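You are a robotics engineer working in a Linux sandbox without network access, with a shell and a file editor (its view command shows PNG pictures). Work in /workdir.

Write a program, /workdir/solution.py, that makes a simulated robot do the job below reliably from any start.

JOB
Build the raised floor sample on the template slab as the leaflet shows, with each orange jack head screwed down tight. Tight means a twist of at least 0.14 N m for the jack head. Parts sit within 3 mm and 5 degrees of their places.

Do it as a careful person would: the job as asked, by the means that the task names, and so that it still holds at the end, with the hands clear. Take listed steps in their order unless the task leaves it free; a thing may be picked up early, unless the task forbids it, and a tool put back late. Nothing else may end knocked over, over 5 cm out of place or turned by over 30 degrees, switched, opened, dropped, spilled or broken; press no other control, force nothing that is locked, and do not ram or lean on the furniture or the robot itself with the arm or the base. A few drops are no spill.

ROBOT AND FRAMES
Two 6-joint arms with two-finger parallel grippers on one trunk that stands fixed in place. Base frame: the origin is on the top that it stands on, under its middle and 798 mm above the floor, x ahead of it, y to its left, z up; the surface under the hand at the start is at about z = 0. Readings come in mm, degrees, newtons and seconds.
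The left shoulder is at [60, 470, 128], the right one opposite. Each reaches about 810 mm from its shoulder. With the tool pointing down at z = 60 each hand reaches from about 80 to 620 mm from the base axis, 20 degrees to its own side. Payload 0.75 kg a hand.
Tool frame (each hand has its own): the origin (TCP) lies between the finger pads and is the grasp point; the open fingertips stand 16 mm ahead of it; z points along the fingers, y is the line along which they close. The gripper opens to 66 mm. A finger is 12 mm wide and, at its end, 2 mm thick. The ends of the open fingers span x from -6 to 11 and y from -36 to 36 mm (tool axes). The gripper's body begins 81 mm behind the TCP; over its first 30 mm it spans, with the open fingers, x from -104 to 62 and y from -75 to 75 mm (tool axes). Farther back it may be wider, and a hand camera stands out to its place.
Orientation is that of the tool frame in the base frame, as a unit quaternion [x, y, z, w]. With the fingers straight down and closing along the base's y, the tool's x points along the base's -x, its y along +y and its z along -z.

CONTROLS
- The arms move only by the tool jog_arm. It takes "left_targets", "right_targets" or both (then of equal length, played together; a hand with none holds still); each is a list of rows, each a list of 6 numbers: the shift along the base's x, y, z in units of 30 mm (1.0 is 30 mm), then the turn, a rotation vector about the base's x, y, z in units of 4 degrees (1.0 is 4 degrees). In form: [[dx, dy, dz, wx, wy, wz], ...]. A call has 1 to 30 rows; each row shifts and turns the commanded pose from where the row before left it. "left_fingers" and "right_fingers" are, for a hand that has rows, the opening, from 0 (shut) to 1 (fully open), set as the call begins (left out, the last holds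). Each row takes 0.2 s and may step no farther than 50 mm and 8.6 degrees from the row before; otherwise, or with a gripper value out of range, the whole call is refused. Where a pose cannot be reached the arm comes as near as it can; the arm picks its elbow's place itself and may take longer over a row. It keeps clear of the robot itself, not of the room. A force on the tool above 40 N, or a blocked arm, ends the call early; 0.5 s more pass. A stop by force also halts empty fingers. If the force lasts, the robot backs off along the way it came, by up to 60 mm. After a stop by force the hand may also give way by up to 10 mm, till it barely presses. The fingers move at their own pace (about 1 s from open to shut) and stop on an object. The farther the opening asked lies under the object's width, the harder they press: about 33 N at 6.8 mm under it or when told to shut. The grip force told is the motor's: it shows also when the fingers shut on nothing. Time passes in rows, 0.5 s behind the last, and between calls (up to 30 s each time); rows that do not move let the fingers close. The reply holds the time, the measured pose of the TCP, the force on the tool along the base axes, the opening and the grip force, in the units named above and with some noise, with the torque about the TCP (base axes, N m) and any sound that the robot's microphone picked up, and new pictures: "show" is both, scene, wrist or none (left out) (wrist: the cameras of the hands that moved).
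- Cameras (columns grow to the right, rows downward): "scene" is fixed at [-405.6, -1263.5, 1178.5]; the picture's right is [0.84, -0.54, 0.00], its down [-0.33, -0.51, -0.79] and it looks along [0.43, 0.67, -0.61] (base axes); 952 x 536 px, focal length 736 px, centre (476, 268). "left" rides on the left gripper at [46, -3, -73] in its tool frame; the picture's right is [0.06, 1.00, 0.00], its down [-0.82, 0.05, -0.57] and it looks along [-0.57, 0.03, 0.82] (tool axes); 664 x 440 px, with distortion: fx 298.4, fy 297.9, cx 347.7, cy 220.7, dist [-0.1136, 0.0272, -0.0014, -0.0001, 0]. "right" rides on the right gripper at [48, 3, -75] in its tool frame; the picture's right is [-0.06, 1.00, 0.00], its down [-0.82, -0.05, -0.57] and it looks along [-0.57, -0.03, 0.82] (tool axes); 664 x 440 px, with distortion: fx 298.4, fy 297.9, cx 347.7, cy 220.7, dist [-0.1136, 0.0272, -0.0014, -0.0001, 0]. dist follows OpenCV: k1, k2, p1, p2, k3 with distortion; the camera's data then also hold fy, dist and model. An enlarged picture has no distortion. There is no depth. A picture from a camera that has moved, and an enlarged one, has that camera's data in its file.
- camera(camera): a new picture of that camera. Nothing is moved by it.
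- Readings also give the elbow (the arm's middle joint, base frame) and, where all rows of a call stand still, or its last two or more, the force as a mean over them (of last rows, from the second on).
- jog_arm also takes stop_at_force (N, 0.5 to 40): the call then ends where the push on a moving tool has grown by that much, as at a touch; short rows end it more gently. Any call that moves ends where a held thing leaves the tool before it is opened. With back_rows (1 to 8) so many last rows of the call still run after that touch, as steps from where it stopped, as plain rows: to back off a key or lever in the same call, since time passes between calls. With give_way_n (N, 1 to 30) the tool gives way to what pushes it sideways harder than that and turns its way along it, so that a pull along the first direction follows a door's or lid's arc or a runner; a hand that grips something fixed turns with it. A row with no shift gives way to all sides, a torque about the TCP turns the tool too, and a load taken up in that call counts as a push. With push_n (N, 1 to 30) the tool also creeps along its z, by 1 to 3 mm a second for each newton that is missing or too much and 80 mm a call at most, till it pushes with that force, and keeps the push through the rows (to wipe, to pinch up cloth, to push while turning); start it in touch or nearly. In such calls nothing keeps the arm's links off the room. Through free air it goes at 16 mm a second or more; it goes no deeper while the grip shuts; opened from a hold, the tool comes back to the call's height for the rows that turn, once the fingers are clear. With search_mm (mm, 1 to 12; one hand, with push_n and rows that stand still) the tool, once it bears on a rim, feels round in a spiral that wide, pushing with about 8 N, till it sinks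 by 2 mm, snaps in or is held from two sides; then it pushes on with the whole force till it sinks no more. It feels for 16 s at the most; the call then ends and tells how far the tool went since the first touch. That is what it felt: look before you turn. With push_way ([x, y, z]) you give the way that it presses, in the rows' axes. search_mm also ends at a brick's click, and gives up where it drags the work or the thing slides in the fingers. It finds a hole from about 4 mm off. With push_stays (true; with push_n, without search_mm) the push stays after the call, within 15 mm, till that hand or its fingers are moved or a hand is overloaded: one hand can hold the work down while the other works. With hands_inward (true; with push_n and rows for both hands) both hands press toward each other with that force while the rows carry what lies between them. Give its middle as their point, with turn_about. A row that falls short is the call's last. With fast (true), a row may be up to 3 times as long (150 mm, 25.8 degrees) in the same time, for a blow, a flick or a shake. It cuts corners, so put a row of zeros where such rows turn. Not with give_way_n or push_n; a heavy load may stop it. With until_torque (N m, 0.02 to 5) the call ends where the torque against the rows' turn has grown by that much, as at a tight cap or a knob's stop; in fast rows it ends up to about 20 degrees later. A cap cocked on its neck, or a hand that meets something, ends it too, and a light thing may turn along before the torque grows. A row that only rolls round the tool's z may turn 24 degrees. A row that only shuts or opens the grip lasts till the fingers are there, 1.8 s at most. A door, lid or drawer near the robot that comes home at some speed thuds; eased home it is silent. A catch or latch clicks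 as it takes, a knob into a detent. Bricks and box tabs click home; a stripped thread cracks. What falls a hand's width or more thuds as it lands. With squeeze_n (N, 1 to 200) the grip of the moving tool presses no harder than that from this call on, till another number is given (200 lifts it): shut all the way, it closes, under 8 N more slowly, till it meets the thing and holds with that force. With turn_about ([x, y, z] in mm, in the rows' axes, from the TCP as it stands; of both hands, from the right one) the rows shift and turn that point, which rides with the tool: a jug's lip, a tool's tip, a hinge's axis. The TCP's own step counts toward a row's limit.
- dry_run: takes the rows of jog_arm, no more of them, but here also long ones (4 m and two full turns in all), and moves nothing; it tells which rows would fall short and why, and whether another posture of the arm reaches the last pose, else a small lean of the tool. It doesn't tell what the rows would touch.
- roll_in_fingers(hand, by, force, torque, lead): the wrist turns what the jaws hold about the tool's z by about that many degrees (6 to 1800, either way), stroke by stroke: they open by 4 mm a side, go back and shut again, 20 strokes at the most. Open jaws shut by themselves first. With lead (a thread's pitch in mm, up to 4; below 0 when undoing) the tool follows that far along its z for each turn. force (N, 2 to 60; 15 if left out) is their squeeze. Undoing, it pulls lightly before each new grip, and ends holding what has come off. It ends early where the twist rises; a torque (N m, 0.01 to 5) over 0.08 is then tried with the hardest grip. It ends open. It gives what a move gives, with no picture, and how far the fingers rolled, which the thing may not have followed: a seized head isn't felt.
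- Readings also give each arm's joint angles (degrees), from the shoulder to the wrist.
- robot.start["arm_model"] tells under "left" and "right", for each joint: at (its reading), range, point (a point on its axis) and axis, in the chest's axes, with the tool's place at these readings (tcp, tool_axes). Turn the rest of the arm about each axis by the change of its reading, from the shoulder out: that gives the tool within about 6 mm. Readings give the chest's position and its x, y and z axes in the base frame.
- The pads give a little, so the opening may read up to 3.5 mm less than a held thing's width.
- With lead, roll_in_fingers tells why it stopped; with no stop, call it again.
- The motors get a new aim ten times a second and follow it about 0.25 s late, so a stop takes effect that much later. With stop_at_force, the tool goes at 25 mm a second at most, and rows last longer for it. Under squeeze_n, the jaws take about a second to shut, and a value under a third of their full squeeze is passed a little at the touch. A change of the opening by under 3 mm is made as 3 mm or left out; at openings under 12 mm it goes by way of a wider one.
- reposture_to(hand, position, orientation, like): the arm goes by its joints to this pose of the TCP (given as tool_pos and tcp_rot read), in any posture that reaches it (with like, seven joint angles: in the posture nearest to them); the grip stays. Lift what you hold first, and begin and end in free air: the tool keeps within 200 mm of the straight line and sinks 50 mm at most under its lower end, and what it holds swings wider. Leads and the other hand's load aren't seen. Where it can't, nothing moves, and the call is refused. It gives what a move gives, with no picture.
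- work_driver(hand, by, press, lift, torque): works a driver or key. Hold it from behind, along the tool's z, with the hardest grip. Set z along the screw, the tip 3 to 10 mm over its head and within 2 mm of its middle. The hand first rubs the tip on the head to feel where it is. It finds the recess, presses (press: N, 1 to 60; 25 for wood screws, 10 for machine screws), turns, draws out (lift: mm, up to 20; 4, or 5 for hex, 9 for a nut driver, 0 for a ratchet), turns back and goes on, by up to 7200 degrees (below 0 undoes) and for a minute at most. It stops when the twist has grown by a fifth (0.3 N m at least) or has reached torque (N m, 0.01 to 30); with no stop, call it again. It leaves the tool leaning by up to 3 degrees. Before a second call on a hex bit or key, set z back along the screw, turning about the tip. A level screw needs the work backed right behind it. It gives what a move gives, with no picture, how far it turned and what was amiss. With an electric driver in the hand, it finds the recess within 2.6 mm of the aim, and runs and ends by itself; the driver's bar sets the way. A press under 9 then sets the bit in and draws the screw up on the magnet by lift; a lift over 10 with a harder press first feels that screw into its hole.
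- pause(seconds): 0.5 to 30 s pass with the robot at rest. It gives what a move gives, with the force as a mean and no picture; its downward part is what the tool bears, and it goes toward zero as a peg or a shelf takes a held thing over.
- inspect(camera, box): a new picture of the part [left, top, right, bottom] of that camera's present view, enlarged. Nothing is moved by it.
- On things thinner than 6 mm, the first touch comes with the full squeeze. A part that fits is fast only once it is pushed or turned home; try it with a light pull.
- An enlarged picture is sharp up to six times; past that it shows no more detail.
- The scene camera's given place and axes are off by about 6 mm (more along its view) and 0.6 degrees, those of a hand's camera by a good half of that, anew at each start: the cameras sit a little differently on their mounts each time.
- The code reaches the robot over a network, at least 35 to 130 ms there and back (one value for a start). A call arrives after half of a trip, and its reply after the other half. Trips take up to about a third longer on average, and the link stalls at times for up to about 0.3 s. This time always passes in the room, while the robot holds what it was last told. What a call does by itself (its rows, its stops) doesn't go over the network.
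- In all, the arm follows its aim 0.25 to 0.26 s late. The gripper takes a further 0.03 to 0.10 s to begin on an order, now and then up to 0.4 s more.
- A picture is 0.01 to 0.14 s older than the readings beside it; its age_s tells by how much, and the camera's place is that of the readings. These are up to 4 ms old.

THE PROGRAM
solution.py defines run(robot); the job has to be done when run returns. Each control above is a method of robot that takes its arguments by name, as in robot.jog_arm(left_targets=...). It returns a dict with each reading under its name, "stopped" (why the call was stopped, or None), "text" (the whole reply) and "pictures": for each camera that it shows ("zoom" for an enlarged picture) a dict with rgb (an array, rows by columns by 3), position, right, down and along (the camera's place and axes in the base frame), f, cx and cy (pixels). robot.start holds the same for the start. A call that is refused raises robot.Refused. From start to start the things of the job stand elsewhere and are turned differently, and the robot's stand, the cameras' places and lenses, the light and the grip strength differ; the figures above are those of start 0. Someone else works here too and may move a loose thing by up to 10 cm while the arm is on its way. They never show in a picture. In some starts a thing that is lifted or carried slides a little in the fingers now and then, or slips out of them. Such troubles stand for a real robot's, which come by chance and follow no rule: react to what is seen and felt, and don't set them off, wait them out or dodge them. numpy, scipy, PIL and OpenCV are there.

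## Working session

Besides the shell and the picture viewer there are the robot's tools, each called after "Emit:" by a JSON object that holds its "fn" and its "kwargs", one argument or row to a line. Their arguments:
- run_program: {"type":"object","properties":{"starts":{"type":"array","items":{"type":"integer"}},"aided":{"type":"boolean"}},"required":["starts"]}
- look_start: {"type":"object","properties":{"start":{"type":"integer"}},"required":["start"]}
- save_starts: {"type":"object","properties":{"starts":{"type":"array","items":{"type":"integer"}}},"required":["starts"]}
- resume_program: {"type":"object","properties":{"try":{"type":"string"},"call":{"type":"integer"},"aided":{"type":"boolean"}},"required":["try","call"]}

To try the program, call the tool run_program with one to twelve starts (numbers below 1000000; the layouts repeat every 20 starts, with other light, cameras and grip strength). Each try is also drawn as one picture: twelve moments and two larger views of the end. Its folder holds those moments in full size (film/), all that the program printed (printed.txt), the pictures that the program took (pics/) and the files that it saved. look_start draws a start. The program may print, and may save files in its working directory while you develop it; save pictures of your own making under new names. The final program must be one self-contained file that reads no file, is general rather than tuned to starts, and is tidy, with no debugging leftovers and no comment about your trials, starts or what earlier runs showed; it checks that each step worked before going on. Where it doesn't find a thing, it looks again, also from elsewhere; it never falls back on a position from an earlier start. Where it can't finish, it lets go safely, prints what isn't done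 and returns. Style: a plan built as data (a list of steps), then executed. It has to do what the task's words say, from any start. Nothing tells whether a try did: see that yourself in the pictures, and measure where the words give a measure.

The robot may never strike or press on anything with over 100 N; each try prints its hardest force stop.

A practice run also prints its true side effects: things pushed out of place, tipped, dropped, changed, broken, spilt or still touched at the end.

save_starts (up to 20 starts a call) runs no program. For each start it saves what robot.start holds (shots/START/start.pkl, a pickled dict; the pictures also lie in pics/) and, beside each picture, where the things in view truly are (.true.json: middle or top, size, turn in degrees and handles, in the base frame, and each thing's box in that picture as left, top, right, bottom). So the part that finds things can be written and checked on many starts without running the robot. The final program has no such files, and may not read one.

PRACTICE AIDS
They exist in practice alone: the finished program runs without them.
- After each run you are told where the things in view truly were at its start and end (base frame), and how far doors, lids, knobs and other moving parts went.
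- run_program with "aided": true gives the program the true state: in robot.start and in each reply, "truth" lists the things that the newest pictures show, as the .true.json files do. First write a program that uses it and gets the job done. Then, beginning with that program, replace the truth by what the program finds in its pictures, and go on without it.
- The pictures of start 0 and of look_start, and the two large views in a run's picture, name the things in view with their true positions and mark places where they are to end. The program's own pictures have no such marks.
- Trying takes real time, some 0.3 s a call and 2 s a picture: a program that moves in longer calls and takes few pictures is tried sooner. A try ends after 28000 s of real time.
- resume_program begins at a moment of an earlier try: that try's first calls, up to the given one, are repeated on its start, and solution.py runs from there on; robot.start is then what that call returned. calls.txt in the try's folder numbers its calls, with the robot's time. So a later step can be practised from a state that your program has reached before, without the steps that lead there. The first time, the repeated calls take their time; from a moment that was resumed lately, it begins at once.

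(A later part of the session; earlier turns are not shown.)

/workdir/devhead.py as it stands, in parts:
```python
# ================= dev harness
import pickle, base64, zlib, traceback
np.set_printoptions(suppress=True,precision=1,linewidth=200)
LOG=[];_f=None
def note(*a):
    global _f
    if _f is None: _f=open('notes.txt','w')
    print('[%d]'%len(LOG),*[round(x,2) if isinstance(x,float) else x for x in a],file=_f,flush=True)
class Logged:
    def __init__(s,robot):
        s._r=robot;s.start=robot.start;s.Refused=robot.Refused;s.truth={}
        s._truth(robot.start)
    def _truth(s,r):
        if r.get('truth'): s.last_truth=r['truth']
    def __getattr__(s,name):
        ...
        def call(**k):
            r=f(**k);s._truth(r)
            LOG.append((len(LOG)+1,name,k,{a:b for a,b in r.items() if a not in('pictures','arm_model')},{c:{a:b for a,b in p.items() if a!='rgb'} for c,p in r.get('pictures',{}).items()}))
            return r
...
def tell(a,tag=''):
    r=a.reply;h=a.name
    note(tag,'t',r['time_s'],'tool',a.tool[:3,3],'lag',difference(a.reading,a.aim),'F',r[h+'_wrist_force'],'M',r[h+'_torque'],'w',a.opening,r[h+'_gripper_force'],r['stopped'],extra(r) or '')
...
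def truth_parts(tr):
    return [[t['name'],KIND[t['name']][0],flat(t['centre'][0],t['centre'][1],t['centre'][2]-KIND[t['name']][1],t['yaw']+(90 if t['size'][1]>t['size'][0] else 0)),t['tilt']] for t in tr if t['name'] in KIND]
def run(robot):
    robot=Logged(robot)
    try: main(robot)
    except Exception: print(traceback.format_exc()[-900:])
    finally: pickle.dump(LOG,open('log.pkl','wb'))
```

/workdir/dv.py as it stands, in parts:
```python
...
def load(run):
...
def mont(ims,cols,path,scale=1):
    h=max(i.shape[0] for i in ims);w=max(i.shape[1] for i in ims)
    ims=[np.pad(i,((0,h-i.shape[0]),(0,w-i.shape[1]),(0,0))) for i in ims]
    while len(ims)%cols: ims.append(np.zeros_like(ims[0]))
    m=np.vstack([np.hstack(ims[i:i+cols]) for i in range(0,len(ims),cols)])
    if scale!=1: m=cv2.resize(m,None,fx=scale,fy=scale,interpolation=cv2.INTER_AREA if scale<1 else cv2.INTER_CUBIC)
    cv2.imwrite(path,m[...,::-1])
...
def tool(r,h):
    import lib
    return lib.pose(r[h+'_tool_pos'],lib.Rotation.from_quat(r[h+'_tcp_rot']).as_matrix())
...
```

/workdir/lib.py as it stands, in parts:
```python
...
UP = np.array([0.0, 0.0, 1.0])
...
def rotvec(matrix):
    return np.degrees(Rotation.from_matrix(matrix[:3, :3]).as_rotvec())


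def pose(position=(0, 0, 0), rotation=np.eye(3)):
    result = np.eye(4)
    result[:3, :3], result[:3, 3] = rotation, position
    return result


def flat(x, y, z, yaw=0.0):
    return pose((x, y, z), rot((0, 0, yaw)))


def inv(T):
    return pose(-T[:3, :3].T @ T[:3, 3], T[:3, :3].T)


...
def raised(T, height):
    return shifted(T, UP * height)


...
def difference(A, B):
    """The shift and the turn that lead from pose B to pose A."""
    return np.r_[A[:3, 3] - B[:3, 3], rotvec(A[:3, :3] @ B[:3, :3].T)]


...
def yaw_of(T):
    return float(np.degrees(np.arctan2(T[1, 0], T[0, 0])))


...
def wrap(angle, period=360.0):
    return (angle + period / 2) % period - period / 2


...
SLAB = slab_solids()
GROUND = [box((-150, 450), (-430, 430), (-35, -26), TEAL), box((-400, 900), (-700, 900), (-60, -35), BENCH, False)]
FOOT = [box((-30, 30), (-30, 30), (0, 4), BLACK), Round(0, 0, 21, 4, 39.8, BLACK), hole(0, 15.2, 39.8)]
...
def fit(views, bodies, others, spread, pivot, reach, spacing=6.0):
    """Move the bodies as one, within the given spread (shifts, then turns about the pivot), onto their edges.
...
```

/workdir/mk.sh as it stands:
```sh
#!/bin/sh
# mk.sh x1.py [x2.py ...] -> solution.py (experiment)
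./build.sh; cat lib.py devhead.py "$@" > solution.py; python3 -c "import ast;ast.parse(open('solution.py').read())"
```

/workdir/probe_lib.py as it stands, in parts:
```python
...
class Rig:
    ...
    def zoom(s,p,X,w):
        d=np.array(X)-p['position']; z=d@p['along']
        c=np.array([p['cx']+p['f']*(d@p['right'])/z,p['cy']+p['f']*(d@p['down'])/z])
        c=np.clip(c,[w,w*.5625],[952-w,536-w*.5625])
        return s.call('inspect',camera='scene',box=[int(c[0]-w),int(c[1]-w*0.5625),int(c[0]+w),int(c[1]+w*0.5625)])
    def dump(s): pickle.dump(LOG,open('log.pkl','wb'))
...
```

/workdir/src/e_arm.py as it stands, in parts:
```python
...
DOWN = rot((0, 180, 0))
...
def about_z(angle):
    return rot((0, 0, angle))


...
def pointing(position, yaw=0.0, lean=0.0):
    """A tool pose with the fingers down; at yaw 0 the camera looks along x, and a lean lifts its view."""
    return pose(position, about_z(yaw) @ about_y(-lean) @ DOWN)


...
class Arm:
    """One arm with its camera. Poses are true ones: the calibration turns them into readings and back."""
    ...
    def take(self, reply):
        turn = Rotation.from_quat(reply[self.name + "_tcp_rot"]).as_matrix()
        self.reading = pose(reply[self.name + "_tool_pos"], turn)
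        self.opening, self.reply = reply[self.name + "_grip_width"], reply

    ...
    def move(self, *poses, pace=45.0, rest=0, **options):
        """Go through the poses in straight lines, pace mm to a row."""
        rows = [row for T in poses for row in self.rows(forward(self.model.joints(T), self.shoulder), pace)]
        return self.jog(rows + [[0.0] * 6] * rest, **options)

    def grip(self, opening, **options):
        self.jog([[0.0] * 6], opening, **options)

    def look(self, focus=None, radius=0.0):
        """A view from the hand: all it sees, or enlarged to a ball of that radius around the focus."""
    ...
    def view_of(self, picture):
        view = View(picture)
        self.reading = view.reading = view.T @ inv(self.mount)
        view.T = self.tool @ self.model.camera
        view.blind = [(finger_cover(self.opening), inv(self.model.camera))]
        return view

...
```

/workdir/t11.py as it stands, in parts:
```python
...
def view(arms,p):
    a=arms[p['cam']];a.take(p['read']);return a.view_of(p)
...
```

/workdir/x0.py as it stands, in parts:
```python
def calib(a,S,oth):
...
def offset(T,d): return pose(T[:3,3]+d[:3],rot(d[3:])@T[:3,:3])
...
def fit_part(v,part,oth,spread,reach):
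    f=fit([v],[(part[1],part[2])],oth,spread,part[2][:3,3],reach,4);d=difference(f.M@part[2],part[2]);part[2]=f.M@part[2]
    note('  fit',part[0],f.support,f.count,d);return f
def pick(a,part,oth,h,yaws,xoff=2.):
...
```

```bash
cd /workdir; tail -n +18 runs/011_start4/notes.txt | sed 's/, / /g'
```

```text
[29] trial 0 peck 0 0.77 0.8 178 off [ 1.4  0.4 24.9  0.3  1.3  0.4] held [ 2.4  0.7 26.3] [  0.3   0.2 -89.8] slab [ 0.2 -0.1  0.2  0.   0.  -0. ]
[40]        [[1.0 0.4 19.9 0.3 1] [1.4 -2.4 14.4 -0.2 1] [-0.0 -1.6 14.1 -0.2 1] [1.3 -0.2 12.3 0.0 1] [0.7 0.3 11.9 0.0 1] [0.0 0.5 9.5 0.0 2] [-0.3 0.2 7.3 0.0 1] [-0.3 0.4 5.6 0.0 0] [-0.2 0.6 5.0 0.0 10] [-0.2 0.6 4.5 0.0 14]]
[41] trial 0 peck 1 0.73 0.78 153 off [ 1.2  0.7  5.5 -0.4 -0.2 -1.2] held [ 3.1  0.6 25.9] [ -0.2   0.5 -91. ] slab [ 0.   0.   0.1  0.1 -0.   0. ]
[51]        [[-0.6 1.1 14.6 0.1 1] [-0.5 -0.2 12.5 0.0 2] [0.2 0.3 11.6 0.0 0] [0.1 0.2 9.5 0.0 1] [0.2 -0.0 7.3 0.0 2] [0.1 0.1 6.3 -0.1 5] [0.1 0.3 6.0 0.0 10]]
[52] trial 0 peck 2 0.71 0.78 133 off [ 1.1 -1.1  7.6 -2.5  0.6 -0. ] held [ 5.5  1.  24.5] [ -2.1   3.2 -91. ] slab [ 0.2  0.1  0.3  0.  -0.  -0. ]
[61]        [[0.4 0.0 13.5 -0.3 0] [1.0 0.1 12.9 -0.3 1] [0.2 -1.1 9.2 -0.1 0] [0.4 -0.8 8.7 -0.1 0] [0.4 -0.9 7.8 -0.2 4] [0.0 -0.7 7.2 0.3 7] [0.0 -0.6 7.2 0.3 9]]
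[62] trial 0 peck 3 0.65 0.71 191 off [ 1.6 -0.8  8.  -2.  -0.3 -0.6] held [ 6.6  1.  23.9] [ -3.9   4.7 -91.7] slab [ 0.3  0.1 -0.   0.1 -0.  -0. ]
[75]        [[0.1 0.4 8.9 -0.0 3] [0.0 0.9 7.7 -0.0 11] [0.0 0.9 7.7 -0.2 10] [-0.1 0.9 7.7 -0.1 11] [-0.1 0.9 7.6 -0.1 12] [0.0 0.9 7.6 -0.1 14] [0.0 0.9 7.5 -0.1 16]]
[76] trial 0 peck 4 0.59 0.75 218 off [ 1.5  0.2  8.7 -2.5  0.  -0.2] held [ 8.4  1.1 22.8] [ -6.1   7.3 -91.6] slab [ 0.2  0.   0.   0.1 -0.  -0. ]
[92]        [[-0.9 1.3 8.1 -0.0 14] [-0.8 1.3 8.1 -0.0 12] [-0.7 1.2 8.0 0.2 16] [-0.6 1.4 8.1 0.1 19] [-0.5 1.4 8.1 0.1 19] [-0.4 1.5 7.9 -0.0 22] [0.1 1.6 6.6 0.1 23]]
[95] trial 1 peck 0 0.7 0.69 250 off [ 4.7  2.1 22.   0.5  0.8  2.2] held [ 4.4  0.8 24.4] [ -5.9   7.  -89.2] slab [ 0.3 -0.   0.1  0.   0.2  0. ]
[107]        [[3.4 -0.7 17.9 0.2 1] [1.0 -1.9 10.9 0.0 0] [-0.8 -0.6 7.4 -0.2 0] [-1.6 -0.1 5.5 0.2 1] [-1.3 -0.1 4.5 0.1 0] [-1.0 0.1 4.0 0.1 1] [-0.6 0.1 3.6 0.0 2] [-0.9 0.1 2.8 0.0 3] [-0.9 0.2 1.9 -0.1 3] [-0.9 0.1 -0.3 -0.1 5] [-0.8 0.2 -0.6 0.1 13]]
[108] trial 1 peck 1 0.71 0.75 274 off [ 0.5  1.3 -0.2  0.1  0.1 -0.2] held [ 4.3  0.9 24.5] [ -5.9   7.3 -89.5] slab [ 0.7 -0.2 -0.1  0.   0.2  0. ]
[111] trial 2 peck 0 0.74 0.69 275 off [ 4.1 -1.2 25.3  0.   1.   0.6] held [ 4.5  0.8 24.4] [ -6.1   7.4 -89.1] slab [ 0.4  0.2 -0.1  0.1 -0.   0. ]
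[121]        [[0.5 -0.3 14.0 -0.0 1] [-0.2 -0.2 12.6 -0.2 1] [-0.4 -0.6 11.7 -0.2 2] [0.0 -0.6 8.6 0.0 1] [-0.3 0.1 6.2 0.1 0] [-0.4 0.7 5.2 0.2 4] [-0.4 0.7 5.2 0.2 9]]
[122] trial 2 peck 1 0.7 0.74 258 off [ 0.8 -1.   6.6 -1.7  0.5 -0. ] held [ 6.6  1.1 22.9] [ -7.2   8.8 -89.3] slab [ 0.2  0.3 -0.2  0.1 -0.1  0. ]
[131]        [[0.2 1.5 16.2 -0.0 2] [-0.1 0.1 13.0 0.4 1] [-0.1 0.4 12.5 0.5 1] [-0.4 -0.7 11.3 0.1 1] [0.7 -1.4 7.9 -0.5 1] [0.4 -0.9 7.1 -0.2 5] [1.0 -0.1 7.2 -0.2 8]]
[132] trial 2 peck 2 0.64 0.75 295 off [ 2.4  0.5  7.3 -1.1  0.  -0.5] held [ 6.9  1.1 22.8] [ -8.3   9.7 -89.6] slab [ 0.3  0.4 -0.1  0.1 -0.1  0. ]
[141]        [[-1.9 0.7 14.8 0.6 1] [-0.1 -0.4 13.5 0.2 1] [0.4 0.2 11.7 0.1 1] [0.8 0.5 10.7 -0.0 2] [0.1 -0.6 8.6 -0.1 2] [-0.3 -0.0 7.1 0.2 4] [-0.2 0.2 7.0 0.1 9]]
[142] trial 2 peck 3 0.64 0.76 292 off [ 1.4  0.5  7.5 -1.2  0.  -0.1] held [ 7.5  1.2 22.4] [ -9.6  10.8 -89.7] slab [ 0.3  0.3 -0.2  0.1 -0.1  0. ]
[151]        [[-0.2 1.1 17.1 -0.2 1] [-0.3 0.1 14.7 -0.1 1] [-0.1 -0.1 12.4 0.1 1] [0.1 -0.4 10.4 0.0 1] [0.4 0.0 8.2 0.0 1] [0.4 0.0 7.8 0.0 5] [0.5 0.3 7.1 -0.1 8]]
[152] trial 2 peck 4 0.62 0.74 241 off [ 2.1  0.9  7.4 -0.8 -0.4 -0. ] held [ 7.8  1.1 22.2] [-10.7  11.7 -89.5] slab [ 0.3  0.  -0.2  0.   0.   0.1]
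[161]        [[0.5 -0.1 15.3 -0.0 1] [0.5 -0.3 13.6 -0.0 1] [0.1 -0.7 11.1 -0.1 1] [0.5 -0.1 10.2 -0.2 0] [0.4 -0.2 8.9 -0.2 2] [0.4 -0.1 7.5 -0.2 5] [0.4 0.1 7.3 -0.0 9]]
[164] trial 3 peck 0 0.68 0.73 251 off [ 5.   1.1 20.6  0.6  0.6  0.6] held [ 5.7  0.7 24. ] [-10.7  11.1 -89.2] slab [0.6 0.  0.1 0.  0.1 0.1]
[172]        [[2.8 -1.4 16.9 0.5 0] [2.1 -1.6 12.8 0.5 1] [-0.1 -0.6 9.3 -0.0 1] [-0.6 0.1 8.9 -0.1 1] [0.4 0.1 6.2 -0.3 4] [1.0 0.5 6.1 -0.3 7] [0.9 0.6 5.6 0.0 7]]
[173] trial 3 peck 1 0.66 0.72 225 off [ 2.3 -1.4  7.3 -1.7 -0.1 -0. ] held [ 8.4  1.1 22. ] [-12.   13.  -89.2] slab [0.6 0.2 0.  0.1 0.2 0.1]
[181]        [[-0.6 0.9 12.5 0.2 1] [-0.9 0.6 11.2 0.2 1] [-0.4 1.0 10.9 0.2 1] [0.0 0.2 9.7 0.2 1] [0.1 0.3 9.2 0.2 1] [-0.2 0.7 7.7 0.2 0] [0.1 0.8 7.3 -0.1 5]]
[182] trial 3 peck 2 0.51 0.73 233 off [ 1.8  1.3  8.1 -0.6 -0.6 -1.6] held [ 8.8  1.2 21.5] [-13.3  13.3 -90.6] slab [ 0.7  0.2 -0.1  0.1  0.2  0.2]
[190]        [[0.1 -1.2 12.8 -0.4 0] [0.3 -1.1 12.4 -0.4 0] [0.8 -0.5 12.3 -0.0 1] [0.4 -0.5 10.3 0.1 2] [-0.0 -0.1 8.4 -0.1 2] [1.6 0.9 8.3 -0.2 5] [1.5 1.6 7.3 -0.2 10]]
[191] trial 3 peck 3 0.48 0.73 222 off [ 3.2 -0.3  8.7 -2.2 -1.1 -1.3] held [11.2  1.4 19.5] [-15.9  14.7 -91.4] slab [ 0.6  0.  -0.   0.1  0.1  0.1]
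[211]        [[0.8 0.7 8.0 -0.3 18] [0.9 0.8 8.0 -0.3 22] [0.9 0.9 7.9 -0.5 20] [1.0 1.0 7.9 -0.3 22] [1.0 1.0 7.8 -0.3 22] [0.9 1.0 7.7 -0.3 21] [1.0 0.9 7.5 -0.2 22]]
[212] trial 3 peck 4 0.45 0.72 189 off [ 2.1 -2.9 10.2 -3.4 -0.7  0.8] held [15.   2.2 15.4] [-19.2  17.6 -90. ] slab [ 0.8  0.4 -0.   0.   0.1  0. ]
[646]        [[-9.4 -10.6 8.4 -0.3 1] [-9.0 -9.9 8.4 -1.3 2] [-8.2 -9.5 8.6 -2.2 1] [-7.3 -8.8 8.2 -3.2 1] [-5.7 -7.9 8.2 -4.4 1] [-4.4 -6.9 5.8 -4.5 5] [-4.8 -5.9 5.3 -4.7 5]]
[649] trial 4 peck 0 0.52 0.75 146 off [ 8.1 12.3 26.5 13.  -0.1 -0.7] held [ 7.2  0.3 20.2] [ -9.3   7.8 -91.6] slab [-1.6 -0.9  0.2  0.1  0.1 -0.3]
[661]        [[0.1 0.2 14.6 0.1 2] [0.3 0.5 12.9 0.1 1] [-1.1 0.5 10.6 0.3 1] [-0.2 0.1 8.7 -0.2 1] [0.3 0.5 7.6 -0.4 10] [0.7 0.7 6.7 -0.3 11] [0.7 0.8 6.7 0.0 12]]
[662] trial 4 peck 1 0.6 0.75 258 off [ 1.8 -2.5  9.5 -3.5 -0.6 -0.1] held [11.   0.9 17.2] [-12.8  10.4 -91.5] slab [-1.6 -0.7 -0.3  0.1 -0.1 -0.4]
[941]        [[-1.5 -1.0 9.3 -1.4 5] [-1.6 -1.0 9.2 -1.5 5] [-1.7 -1.1 9.3 -1.3 4] [-1.8 -1.2 9.2 -1.5 5] [-1.9 -1.2 9.2 -1.7 4] [-2.3 -2.5 6.0 -2.2 0] [-2.4 -2.8 5.8 -2.2 4]]
[942] trial 4 peck 2 0.64 0.75 275 off [ 0.2  1.6  5.3  3.6 -0.4 -0.2] held [ 8.   0.5 18.9] [ -8.8   6.5 -89.6] slab [-2.4 -1.4 -0.   0.1 -0.1 -0.4]
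[952]        [[-28.9 -34.2 7.8 -4.3 8] [-7.1 -7.1 5.4 -0.8 11] [-7.2 -7.0 5.3 -0.8 12] [-7.2 -6.9 5.0 -0.5 14] [-7.2 -6.8 4.8 -0.4 16] [-6.8 -4.7 3.8 -0.9 10] [-7.3 -1.2 3.2 0.2 10]]
[953] trial 4 peck 3 0.19 0.2 29 off [-11.6  -6.1   3.7  -8.1   5.5  -1.5] held [ 7.4 -0.1 21.6] [ -5.    5.2 -90.7] slab [ 2.2  0.6 -1.7 -0.7 -0.   0.2]
[973]        [[0.4 1.4 8.5 -0.1 21] [0.4 1.3 8.5 -0.2 23] [0.4 1.2 8.3 -0.2 24] [0.4 1.3 7.9 -0.2 27] [0.5 1.1 7.7 -0.1 26] [0.5 1.1 7.5 -0.1 28] [0.5 1.0 7.4 -0.1 31]]
[974] trial 4 peck 4 0.47 0.19 46 off [-0.2 -2.3  3.5 -3.1  2.9  1.6] held [11.3  2.  26.4] [ -4.8  10.4 -89.1] slab [ 2.7  1.4 -2.6 -0.5  0.1  0.2]
[983]        [[0.5 -6.0 14.0 0.1 1] [0.0 -0.5 12.8 -0.0 2] [0.3 0.8 9.8 -0.1 0] [-0.4 -0.1 8.2 -0.1 1] [0.1 0.5 6.6 0.3 1] [0.0 0.4 5.6 0.2 1] [-0.1 0.1 4.7 0.1 5]]
[986] trial 5 peck 0 0.51 0.17 39 off [ 2.1 -6.  31.2  4.8 -2.7 -0.7] held [15.3  0.9 21.1] [ -3.9   4.9 -90. ] slab [-0.8  2.  -2.7 -0.7 -0.1  0. ]
```

```bash
cd /workdir; ls runs/011_start4 runs/011_start4/pics | head -40; sed -n 28,53p runs/011_start4/calls.txt | cut -c1-200
```

```text
runs/011_start4:
calls.txt
film
film.png
notes.txt
pics
printed.txt
solution.py

runs/011_start4/pics:
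000_left.json
000_left.png
000_right.json
000_right.png
000_scene.json
000_scene.png
004_zoom.json
004_zoom.png
005_zoom.json
005_zoom.png
007_zoom.json
007_zoom.png
010_zoom.json
010_zoom.png
012_zoom.json
012_zoom.png
015_zoom.json
015_zoom.png
017_zoom.json
017_zoom.png
021_scene.json
021_scene.png
022_zoom.json
022_zoom.png
031_zoom.json
031_zoom.png
035_zoom.json
035_zoom.png
049_zoom.json
049_zoom.png
28 40.9 s jog_arm
29 41.0 s inspect
30 41.8 s jog_arm
31 43.0 s jog_arm
32 43.8 s jog_arm
33 44.5 s jog_arm
34 45.3 s jog_arm
35 46.0 s jog_arm
36 46.8 s jog_arm
37 47.6 s jog_arm
38 48.3 s jog_arm
39 49.1 s jog_arm
40 49.9 s jog_arm
41 49.9 s inspect
42 51.0 s jog_arm
43 52.1 s jog_arm
44 52.9 s jog_arm
45 53.6 s jog_arm
46 54.4 s jog_arm
47 55.1 s jog_arm
48 55.9 s jog_arm
49 56.7 s jog_arm
50 57.7 s jog_arm
51 58.4 s jog_arm
52 58.5 s inspect
53 59.5 s jog_arm
```

```bash
cd /workdir
python3 - <<'E'
s=open('devhead.py').read()
s=s.replace("LOG=[];_f=None","LOG=[];_f=None;MAXCALLS=450;MAXTIME=900;MAXSTOPS=12;STOPS=[]\nclass Watchdog(BaseException): pass")
s=s.replace("            r=f(**k);s._truth(r)\n","""            if len(LOG)>MAXCALLS or len(STOPS)>MAXSTOPS or wall.time()-s.t0>MAXTIME: raise Watchdog()
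            r=f(**k);s._truth(r)
            if 'force' in str(r.get('stopped')) and 'stop_at_force' not in k: STOPS.append(1)
""")
s=s.replace("import pickle,","import time as wall, pickle,").replace("s.truth={}","s.t0=wall.time()")
s=s.replace("    except Exception: print(","    except BaseException: print(")
open('devhead.py','w').write(s)
E
python3 - <<'E'
from dv import *
fs=sorted(glob.glob('runs/011_start4/pics/*zoom.png'));print([f[-12:-9] for f in fs])
ims=[cv2.imread(f)[...,::-1] for f in fs[9:25]]
ims=[(255*(i[20:260,170:530]/255.)**.6).astype(np.uint8) for i in ims]
mont([ims[i] for i in(0,1,2,3,5,6)],3,'v/m1.png',1.5)
E
```

```text
['004', '005', '007', '010', '012', '015', '017', '022', '031', '035', '049', '061', '073', '089', '017', '028', '049', '061', '111', '125', '129', '141', '152', '164', '175', '188', '198', '208', '217', '240', '716', '730']
```

View /workdir/v/m1.png

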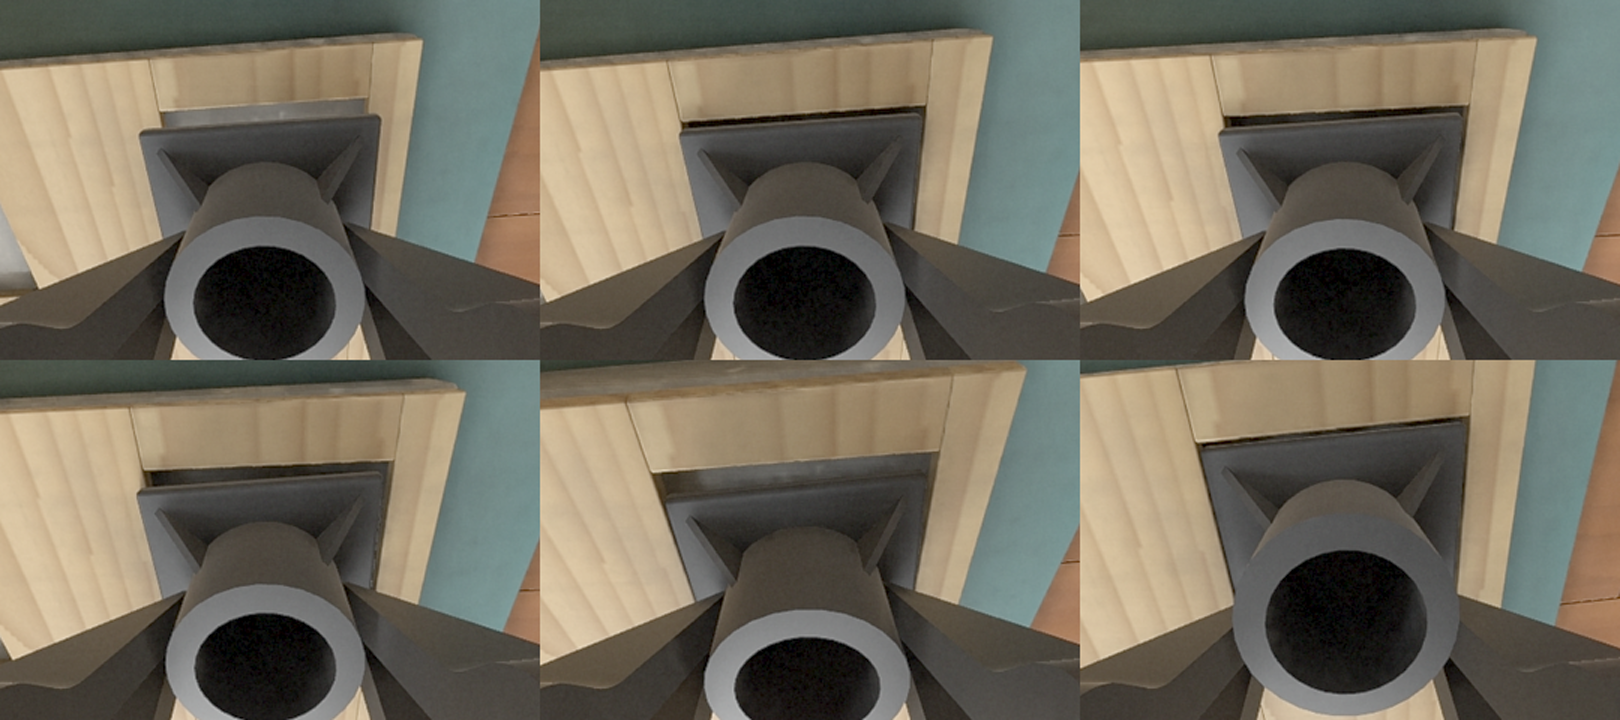

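```bash
cd /workdir; cat > t19.py <<'E'
from dv import *; from lib import *
np.set_printoptions(suppress=True,precision=2,linewidth=200)
for run in('runs/010_start4','runs/007_start1'):
    L=pickle.load(open(run+'/log.pkl','rb'));last=None;M=None
    for n,name,k,r,pics in L:
        if 'right_tool_pos' in r: last=r
        if 'zoom' in pics and k['camera']=='right':
            p=pics['zoom'];C=pose(p['position'],Rotation.from_matrix(np.c_[p['right'],p['down'],p['along']]).as_matrix());T=tool(last,'right')
            if M is None: M=inv(T)@C;print(M[:3,3])
            print(n,difference(C@inv(M),T),last['right_wrist_force'],p.get('age_s'),r.get('time_s'),last['time_s'])
E
python3 t19.py | head -42
```

```text
[ 46.88   2.36 -75.  ]
3 [ 0.  0. -0. -0.  0. -0.] [2.2, 3.3, 1.7] 0.032 None 5.4
4 [ 0.  0.  0.  0.  0. -0.] [2.2, 3.3, 1.7] 0.036 None 5.4
6 [-0.56  0.8  -0.32 -0.06  0.1  -0.07] [2.0, 2.8, 0.3] 0.021 None 8.2
8 [ 0.94  0.29 -0.2   0.03 -0.05 -0.11] [-3.0, -3.4, -0.3] 0.03 None 12.6
10 [-0.67  0.42 -0.03 -0.07  0.07 -0.04] [2.5, 3.0, 0.3] 0.036 None 16.0
12 [-0.57  0.53 -0.44 -0.04 -0.05 -0.  ] [2.0, 3.9, -0.1] 0.04 None 17.5
14 [ 0.68 -0.14  0.1  -0.02  0.    0.04] [-3.5, -2.4, -1.4] 0.015 None 20.3
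17 [-0.9   1.64  0.11 -0.1   0.16  0.03] [0.9, 0.5, 2.2] 0.028 None 25.4
25 [-0.94  1.51  0.07 -0.1   0.04 -0.  ] [-0.2, 0.0, -2.6] 0.032 None 35.1
28 [ 0.09  0.02  0.16 -0.02 -0.06 -0.03] [0.6, 1.1, 1.8] 0.043 None 39.8
47 [-0.08 -0.36  0.36 -0.06  0.01  0.03] [-1.8, -2.9, 14.6] 0.031 None 54.0
50 [-0.12 -0.13 -0.01 -0.12 -0.04  0.02] [1.3, 0.3, 1.3] 0.048 None 57.2
67 [ 0.09 -0.14 -0.12 -0.06  0.03 -0.08] [0.1, -0.5, 6.8] 0.036 None 70.0
70 [ 0.08 -0.35 -0.12 -0.01 -0.03  0.07] [0.8, 1.2, 1.9] 0.03 None 73.1
89 [-0.01  0.24 -0.25 -0.06 -0.05 -0.03] [-2.7, -2.8, 15.1] 0.046 None 87.3
92 [ 0.12  0.09 -0.12 -0.08 -0.07  0.02] [1.2, 1.0, 2.2] 0.029 None 90.7
110 [ 0.06 -0.35  0.04 -0.05 -0.06 -0.03] [-1.4, -0.9, 10.7] 0.04 None 104.2
113 [ 0.32 -0.14  0.21 -0.03 -0.02 -0.01] [0.0, 1.4, 1.8] 0.034 None 107.4
132 [-0.09 -0.05 -0.1  -0.09 -0.01 -0.02] [-0.3, -4.0, 13.0] 0.035 None 121.8
135 [-0.14 -0.45 -0.08  0.02 -0.05 -0.08] [-0.3, -0.1, 1.4] 0.039 None 125.0
153 [ 0.24 -0.04 -0.31 -0.02 -0.04 -0.06] [0.1, -1.0, 6.7] 0.044 None 138.6
156 [-0.13 -0.12 -0.05  0.02  0.06 -0.04] [1.2, 0.0, 2.0] 0.028 None 141.6
175 [ 0.17  0.01 -0.16 -0.05 -0.1   0.  ] [-1.2, -3.2, 12.7] 0.046 None 156.0
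178 [-0.35  0.11  0.01 -0.06 -0.07 -0.02] [0.9, 0.2, 2.0] 0.016 None 159.2
189 [ 0.18  0.15 -0.21 -0.08 -0.05  0.05] [1.6, 1.2, 2.2] 0.036 None 167.5
209 [ 0.01 -0.06 -0.49 -0.04 -0.06 -0.09] [-1.5, -3.5, 13.7] 0.03 None 182.8
[ 48.27   1.79 -75.26]
3 [ 0.  0.  0. -0. -0.  0.] [-0.3, -0.1, 1.2] 0.033 None 5.2
4 [ 0. -0. -0. -0. -0. -0.] [-0.3, -0.1, 1.2] 0.033 None 5.2
6 [ 1.37  0.49 -0.27 -0.03 -0.1  -0.01] [-0.3, -1.1, 1.0] 0.038 None 8.1
8 [ 0.34 -1.5   0.04 -0.02  0.01 -0.01] [-1.3, -1.7, -0.1] 0.047 None 12.4
10 [ 0.21  0.42 -0.2   0.06 -0.12 -0.01] [3.0, 3.7, -0.2] 0.035 None 15.9
12 [ 0.78  0.33 -0.18 -0.03  0.01  0.01] [1.7, 3.7, 0.3] 0.02 None 17.4
14 [ 0.3  -0.49  0.14  0.03 -0.04  0.01] [-3.5, -2.0, -1.1] 0.014 None 20.2
17 [ 1.85  0.23 -0.16 -0.06 -0.12 -0.09] [0.5, 0.1, 2.2] 0.044 None 26.2
25 [ 2.29 -0.05  0.15 -0.04 -0.06 -0.11] [0.7, 0.4, -3.0] 0.042 None 36.1
29 [ 0.   -0.27 -0.18  0.11  0.01 -0.08] [-0.5, 0.3, 0.8] 0.016 None 43.3
32 [-0.01 -0.32 -0.32  0.04 -0.   -0.01] [0.0, 0.3, 1.4] 0.047 None 45.7
35 [ 0.04 -0.14 -0.17  0.   -0.01 -0.08] [0.9, 0.4, 1.8] 0.032 None 48.4
38 [-0.02 -0.62 -0.35  0.    0.05 -0.07] [0.0, 1.3, 1.1] 0.04 None 51.0
44 [ 0.29 -0.18 -0.13  0.05  0.01 -0.09] [-1.8, -3.1, 20.1] 0.04 None 58.0
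```

```bash
cd /workdir
python3 - <<'E'
s=open('src/e_arm.py').read()
s=s.replace("        self.reading = view.reading = view.T @ inv(self.mount)\n        view.T = self.tool @ self.model.camera\n","        view.reading, view.T = self.reading, self.tool @ self.model.camera\n")
open('src/e_arm.py','w').write(s)
s=open('x0.py').read()
s=s.replace("xoff=2.","xoff=0.")
s+='''
def lower(a,T,rim,bias,step=2.,gain=.7,top=14):
    """T tool pose at goal; rim: height above the goal where contact may come"""
    a.move(raised(offset(T,bias),rim+top+10),pace=20);level=rim+top-4
    a.move(raised(offset(T,bias),level),pace=5);fs=[];hist=[]
    for i in range(int((rim+top+10)/step)):
        miss=difference(a.tool,T);F=a.reply[a.name+'_wrist_force'][2];hist.append(miss[[0,1,2,5]].round(1).tolist()+[round(F)])
        if fs and F-np.median(fs)>3.5 or a.reply['stopped']: break
        fs.append(F)
        if miss[2]>rim+.5: bias-=gain*np.array([1,1,0,.7,.7,.7])*np.clip(miss,-3,3)
        level-=step
        a.move(raised(offset(T,bias),level),pace=5)
    note('      ',hist[-6:])
    return miss
def insert(a,part,held,goal,rim,anchor,oth,pecks=4,spread=[2,2,2,3,3,3],done=1.5):
    a.move(raised(a.tool,max(20,150-a.tool[2,3])),raised(goal@inv(held),rim+45),pace=35);a.move(raised(goal@inv(held),rim+14),pace=8,rest=1);bias=np.zeros(6)
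    for peck in range(pecks+1):
        v=a.look();part[2]=a.tool@held
        f=fit([v],[(part[1],part[2])],oth+anchor,spread,part[2][:3,3],5,4);part[2]=f.M@part[2];held=inv(a.tool)@part[2]
        g=fit([v],anchor,oth+[(part[1],part[2])],[2,2,1,.3,.3,.4],goal[:3,3],5,4);seen=g.M@goal
        d=difference(part[2],seen);note('peck',peck,round(f.support,2),round(g.support,2),int(g.count),'off',d,'held',held[:3,3],rotvec(DOWN@held[:3,:3]),'anchor',difference(seen,goal))
        if d[2]<done or peck==pecks: break
        lower(a,seen@inv(held),rim,bias)
    return held,peck,d
'''
open('x0.py','w').write(s)
E
cat > x5.py <<'E'
def main(robot):
    tr=robot.start['truth'];c=[t for t in tr if t['name']=='template slab'][0]['centre'];S=flat(c[0],c[1],35)
    parts=truth_parts(tr)
    L,R=Arm(robot,'left'),Arm(robot,'right')
    L.move(pointing((250,420,300),-20))
    scene=lambda *no:[(p[1],p[2]) for p in parts if not any(p is q for q in no)]+[(GROUND,S)]
    a=R;calib(a,S,scene())
    foot=part=[p for p in parts if p[0]=='jack foot' and p[2][1,3]<c[1]][0]
    held=pick(a,part,scene(part)+[(SLAB,S)],26,(0,90,180,270));res=[]
    for trial in range(4):
        px=(60,-60)[trial%2]
        goal=[g for g in[S@flat(px,-95,-6,y) for y in(0,90,180,270)] if abs(wrap(yaw_of(g@inv(held))+180-90))<20][0]
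        held,n,d=insert(a,part,held,goal,6,[(SLAB,S)],scene(part),3);res.append(n)
    note(res)
    if d[2]>1.5: return
    a.move(raised(a.aim,0)@inv(a.reading)@a.tool if False else a.tool,pace=5);a.grip(60);a.move(raised(a.tool,60),pace=15);part[2]=goal
    part=[p for p in parts if p[0]=='jack head' and p[2][1,3]<c[1]][0]
    held=pick(a,part,scene(part)+[(SLAB,S)],27,(0,45,90,135,180,225,270,315))
    top=pointing(foot[2][:3,3]+UP*40,90)@held;top[:3,3]=foot[2][:3,3]+UP*40;top[:3,:3]=about_z(yaw_of(top))
    goal=raised(top,-12)
    held,n,d=insert(a,part,held,goal,12,[(SLAB,S),(FOOT,foot[2])],scene(part,foot),1,[2,2,2,3,3,.01])
    pickle.dump((a.model.values,a.mount,a.aim,held,[p[2] for p in parts]),open('state.pkl','wb'))
    for i in range(5):
        a.take(robot.roll_in_fingers(hand='right',by=360,force=15,torque=.2,lead=4));a.aim=a.reading;tell(a,'roll')
        v=a.look();part[2]=raised(top,-10);fit_part(v,part,scene(part)+[(SLAB,S)],[2,2,8,3,3,.01],12);note('head',difference(part[2],top))
        if 'tight' in a.reply['text'] : break
E
./mk.sh x0.py x5.py
```

```text
(no output)
```

Emit:
{"fn": "run_program", "kwargs": {
  "starts": [4],
  "aided": true
}}

```text
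start 4: the program ran to its end; ended at 241 s after 135 calls; force stops 0; side effects: none; picture: runs/012_start4/film.png
truly, at the start (base frame, mm): jack foot middle [478.0, 251.0, 29.0], turned -89.0 degrees; jack foot middle [368.0, -293.0, 29.0], turned -95.0 degrees; jack foot middle [285.0, 255.0, 29.0], turned -90.0 degrees; jack foot middle [269.0, -317.0, 29.0], turned 134.0 degrees; pine batten middle [350.0, -225.0, 31.0], turned 0.0 degrees; drilled floorboard middle [530.0, -140.0, 17.0], turned 0.0 degrees; pine batten middle [350.0, 165.0, 31.0], turned 0.0 degrees; drilled floorboard middle [530.0, 80.0, 17.0], turned 0.0 degrees; jack head middle [507.0, 348.0, 35.0], turned 38.0 degrees; jack head middle [513.0, -370.0, 35.0], turned 81.0 degrees; jack head middle [400.0, 262.0, 35.0], turned -162.0 degrees; jack head middle [320.0, -411.0, 35.0], turned 25.0 degrees; template slab middle [345.0, -30.0, 22.0], turned -90.0 degrees; teal work board middle [495.0, -30.0, 5.0], turned -90.0 degrees; leaflet middle [684.0, -30.0, 142.0], turned -90.0 degrees
truly, at the end (base frame, mm): jack foot middle [478.0, 251.0, 29.0], turned -89.0 degrees; jack foot middle [285.0, -125.0, 49.0], turned 1.0 degrees; jack foot middle [285.0, 255.0, 29.0], turned -90.0 degrees; jack foot middle [269.0, -317.0, 29.0], turned 134.0 degrees; pine batten middle [350.0, -225.0, 31.0], turned 0.0 degrees; drilled floorboard middle [530.0, -140.0, 17.0], turned 0.0 degrees; pine batten middle [350.0, 165.0, 31.0], turned 0.0 degrees; drilled floorboard middle [530.0, 80.0, 17.0], turned 0.0 degrees; jack head middle [507.0, 348.0, 35.0], turned 38.0 degrees; jack head middle [285.0, -125.0, 75.0], turned -179.0 degrees; jack head middle [400.0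, 262.0, 35.0], turned -162.0 degrees; jack head middle [320.0, -411.0, 35.0], turned 25.0 degrees; template slab middle [345.0, -30.0, 22.0], turned -90.0 degrees; teal work board middle [495.0, -30.0, 5.0], turned -90.0 degrees; leaflet middle [684.0, -30.0, 142.0], turned -90.0 degrees
```

```bash
cd /workdir; tail -n +18 runs/012_start4/notes.txt | sed 's/, / /g'
```

```text
[29] peck 0 0.76 0.75 204 off [ 0.7  0.6 24.2  0.5  1.  -0.2] held [ 0.1 -0.2 25.6] [  0.1  -0.4 -89.8] anchor [ 0.2 -0.3 -0.   0.   0.   0.1]
[41]        [[0.3 0.2 9.3 -0.0 1] [0.1 0.2 7.7 -0.0 2] [-0.0 -0.4 5.9 -0.1 0] [0.3 0.3 4.6 -0.0 1] [0.3 0.5 1.8 -0.0 1] [-0.5 0.1 -0.3 -0.0 6]]
[42] peck 1 0.75 0.7 169 off [-0.1  0.3 -0.3  0.   0.1  0.2] held [ 0.  -0.2 25.6] [  0.2  -0.4 -89.6] anchor [-0.3 -0.6 -0.   0.   0.   0. ]
[45] peck 0 0.77 0.79 171 off [ 0.4  1.  24.6  0.3  1.  -0.5] held [ 0.1 -0.2 25.6] [  0.3  -0.6 -89.8] anchor [-0.3 -0.  -0.   0.1  0.1  0. ]
[58]        [[-0.3 0.0 8.0 -0.1 1] [0.0 0.1 6.9 -0.1 1] [0.2 0.6 5.0 -0.1 1] [-0.2 0.3 2.6 0.0 1] [0.0 0.5 0.6 -0.0 2] [0.1 0.4 -0.2 0.1 8]]
[59] peck 1 0.75 0.73 183 off [ 0.1  0.2  0.  -0.4 -0.3 -1.2] held [ 0.5 -0.5 25.3] [ -0.4  -0.6 -91.2] anchor [-0.1 -0.3  0.   0.1  0.  -0.1]
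[62] peck 0 0.77 0.78 163 off [-0.9  2.2 23.6  2.6  1.4  0.9] held [-0.5 -0.2 25.6] [  1.7  -2.1 -90. ] anchor [ 0.1 -0.4 -0.3 -0.   0.2  0. ]
[75]        [[0.4 0.7 7.7 -0.0 1] [-0.3 0.1 4.9 -0.0 1] [-0.1 0.3 3.8 -0.0 1] [-0.3 -0.0 2.5 -0.0 0] [-0.9 -0.2 0.1 -0.1 4] [-0.8 -0.2 -0.0 -0.1 9]]
[76] peck 1 0.76 0.79 150 off [-0.9 -0.4 -0.  -0.2  0.5  0.3] held [-0.1  0.1 25.3] [  1.8  -1.5 -89.7] anchor [-0.  -0.5 -0.1  0.1  0.  -0. ]
[79] peck 0 0.76 0.79 170 off [ 1.4 -0.1 23.8  0.7  0.7 -0.4] held [-0.5 -0.2 25.6] [  1.8  -2.1 -89.8] anchor [-0.3 -0.1 -0.   0.1  0.   0. ]
[92]        [[-0.7 -0.7 5.8 -0.2 0] [-0.3 -0.2 5.7 -0.2 1] [-0.1 0.1 4.5 -0.2 1] [-0.4 -0.1 2.7 -0.2 2] [-0.5 -0.1 0.5 -0.1 2] [0.1 0.5 0.0 -0.0 5]]
[93] peck 1 0.76 0.79 126 off [ 0.2  0.   0.2 -0.5 -0.3 -1.1] held [-0.1 -0.4 25.3] [  1.2  -2.  -91. ] anchor [-0.1 -0.2  0.1  0.1  0.  -0.1]
[93] [1 1 1 1]
[100]   fit jack head 0.75 112.6 [-0.8 -0.2  2.2  0.1  0.4 -0.1]
[102]   settle miss [ 0.7  0.7  4.8  0.4 -0.3 -0.1]
[104]   settle miss [-0.5 -1.   0.4 -0.1 -0.1 -0.1]
[105] grasp miss [ 0.2 -1.1 -0.4 -0.1 -0.1 -0.1]
[105] down t 108.3 tool [ 512.4 -371.3   37.7] lag [ 0.9 -0.4  4.4  0.3 -0.4 -0.1] F [1.8 0.5 2.4] M [-0.02 0.08 -0.02] w 65.9 0.0 None 
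[106] shut t 109.9 tool [ 512.1 -371.2   37.4] lag [ 0.6 -0.3  4.1  0.3 -0.4 -0.1] F [-0.4 -0.8 4.0] M [-0.02 0.02 -0.01] w 51.4 27.0 None 
[107] lifted t 111.7 tool [ 508.7 -371.7   94.4] lag [ -3.4  -0.5 -13.1  -0.1   1.4  -0.1] F [1.0 0.1 -3.5] M [0.01 -0.1 0.03] w 51.4 26.2 None 
[108]   fit jack head 0.69 103.86 [-0.3 -0.8 -1.2  0.   0.2 -0. ]
[108] held [ 0.3  0.2 27.5] [ 0.7  0.5 90. ]
[111] peck 0 0.64 0.76 196 off [ 1.7 -0.1 30.6 -0.3  1.1 -0.3] held [ 0.6  0.2 27.5] [ 1.2  0.8 90. ] anchor [-0.5 -0.3 -0.2  0.2 -0.1  0. ]
[124]        [[-0.2 -0.1 14.0 -0.1 1] [-1.1 -0.1 13.0 -0.1 2] [-0.6 0.4 11.2 -0.1 2] [-0.4 0.4 8.6 -0.1 1] [-0.1 0.8 7.1 -0.1 1] [-0.1 0.6 5.9 -0.1 6]]
[125] peck 1 0.55 0.72 228 off [ 0.2  0.3  5.2 -1.3 -0.5 -0.1] held [ 0.8 -0.1 27.8] [ 2.2  2.  90. ] anchor [-0.4 -0.3  0.  -0.   0.   0. ]
[126] roll t 150.4 tool [ 285.1 -124.5   86.8] lag [0. 0. 0. 0. 0. 0.] F [2.1 2.7 -0.1] M [-0.12 0.09 -0.01] w 65.7 0.1 None {'fingers rolled': 360.0 'strokes': 3}
[127]   fit jack head 0.74 98.04 [-0.4  0.8 -1.   0.8  0.1 -0. ]
[127] head [ -0.4   0.8 -11.    0.8   0.1  -0. ]
[128] roll t 179.0 tool [ 282.3 -127.9   81.4] lag [0. 0. 0. 0. 0. 0.] F [-0.5 -1.2 -1.2] M [0.04 -0.06 -0.01] w 65.9 0.1 None {'fingers rolled': 360.0 'strokes': 3}
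[129]   fit jack head 0.74 95.01 [-0.2  0.8 -4.7  1.4  0.3 -0. ]
[129] head [ -0.2   0.8 -14.7   1.4   0.3  -0. ]
[130] roll t 207.2 tool [ 283.9 -126.5   77.8] lag [0. 0. 0. 0. 0. 0.] F [2.6 1.6 0.5] M [-0.02 0.07 0.0] w 65.5 0.1 None {'fingers rolled': 360.0 'strokes': 3}
[131]   fit jack head 0.73 92.04 [-0.6  1.  -8.8  1.3 -0.  -0. ]
[131] head [ -0.6   1.  -18.8   1.3  -0.   -0. ]
[132] roll t 228.2 tool [ 284.2 -127.3   77.6] lag [0. 0. 0. 0. 0. 0.] F [0.3 0.7 -0.4] M [-0.05 0.07 -0.01] w 65.1 0.1 the twist at the wrist rose to the torque asked for {'fingers rolled': 1.0 'strokes': 2}
[133]   fit jack head 0.62 82.77 [-0.8 -1.8 -8.7 -1.2  0.6  0. ]
[133] head [ -0.8  -1.8 -18.7  -1.2   0.6   0. ]
[134] roll t 240.8 tool [ 284.3 -127.2   77.7] lag [0. 0. 0. 0. 0. 0.] F [-0.6 -0.6 0.6] M [0.03 0.02 -0.02] w 65.1 0.0 the twist at the wrist rose to the torque asked for {'fingers rolled': 0.0 'strokes': 2}
[135]   fit jack head 0.64 85.29 [-1.1 -1.7 -8.8 -1.1  0.7  0. ]
[135] head [ -1.1  -1.7 -18.8  -1.1   0.7   0. ]
```

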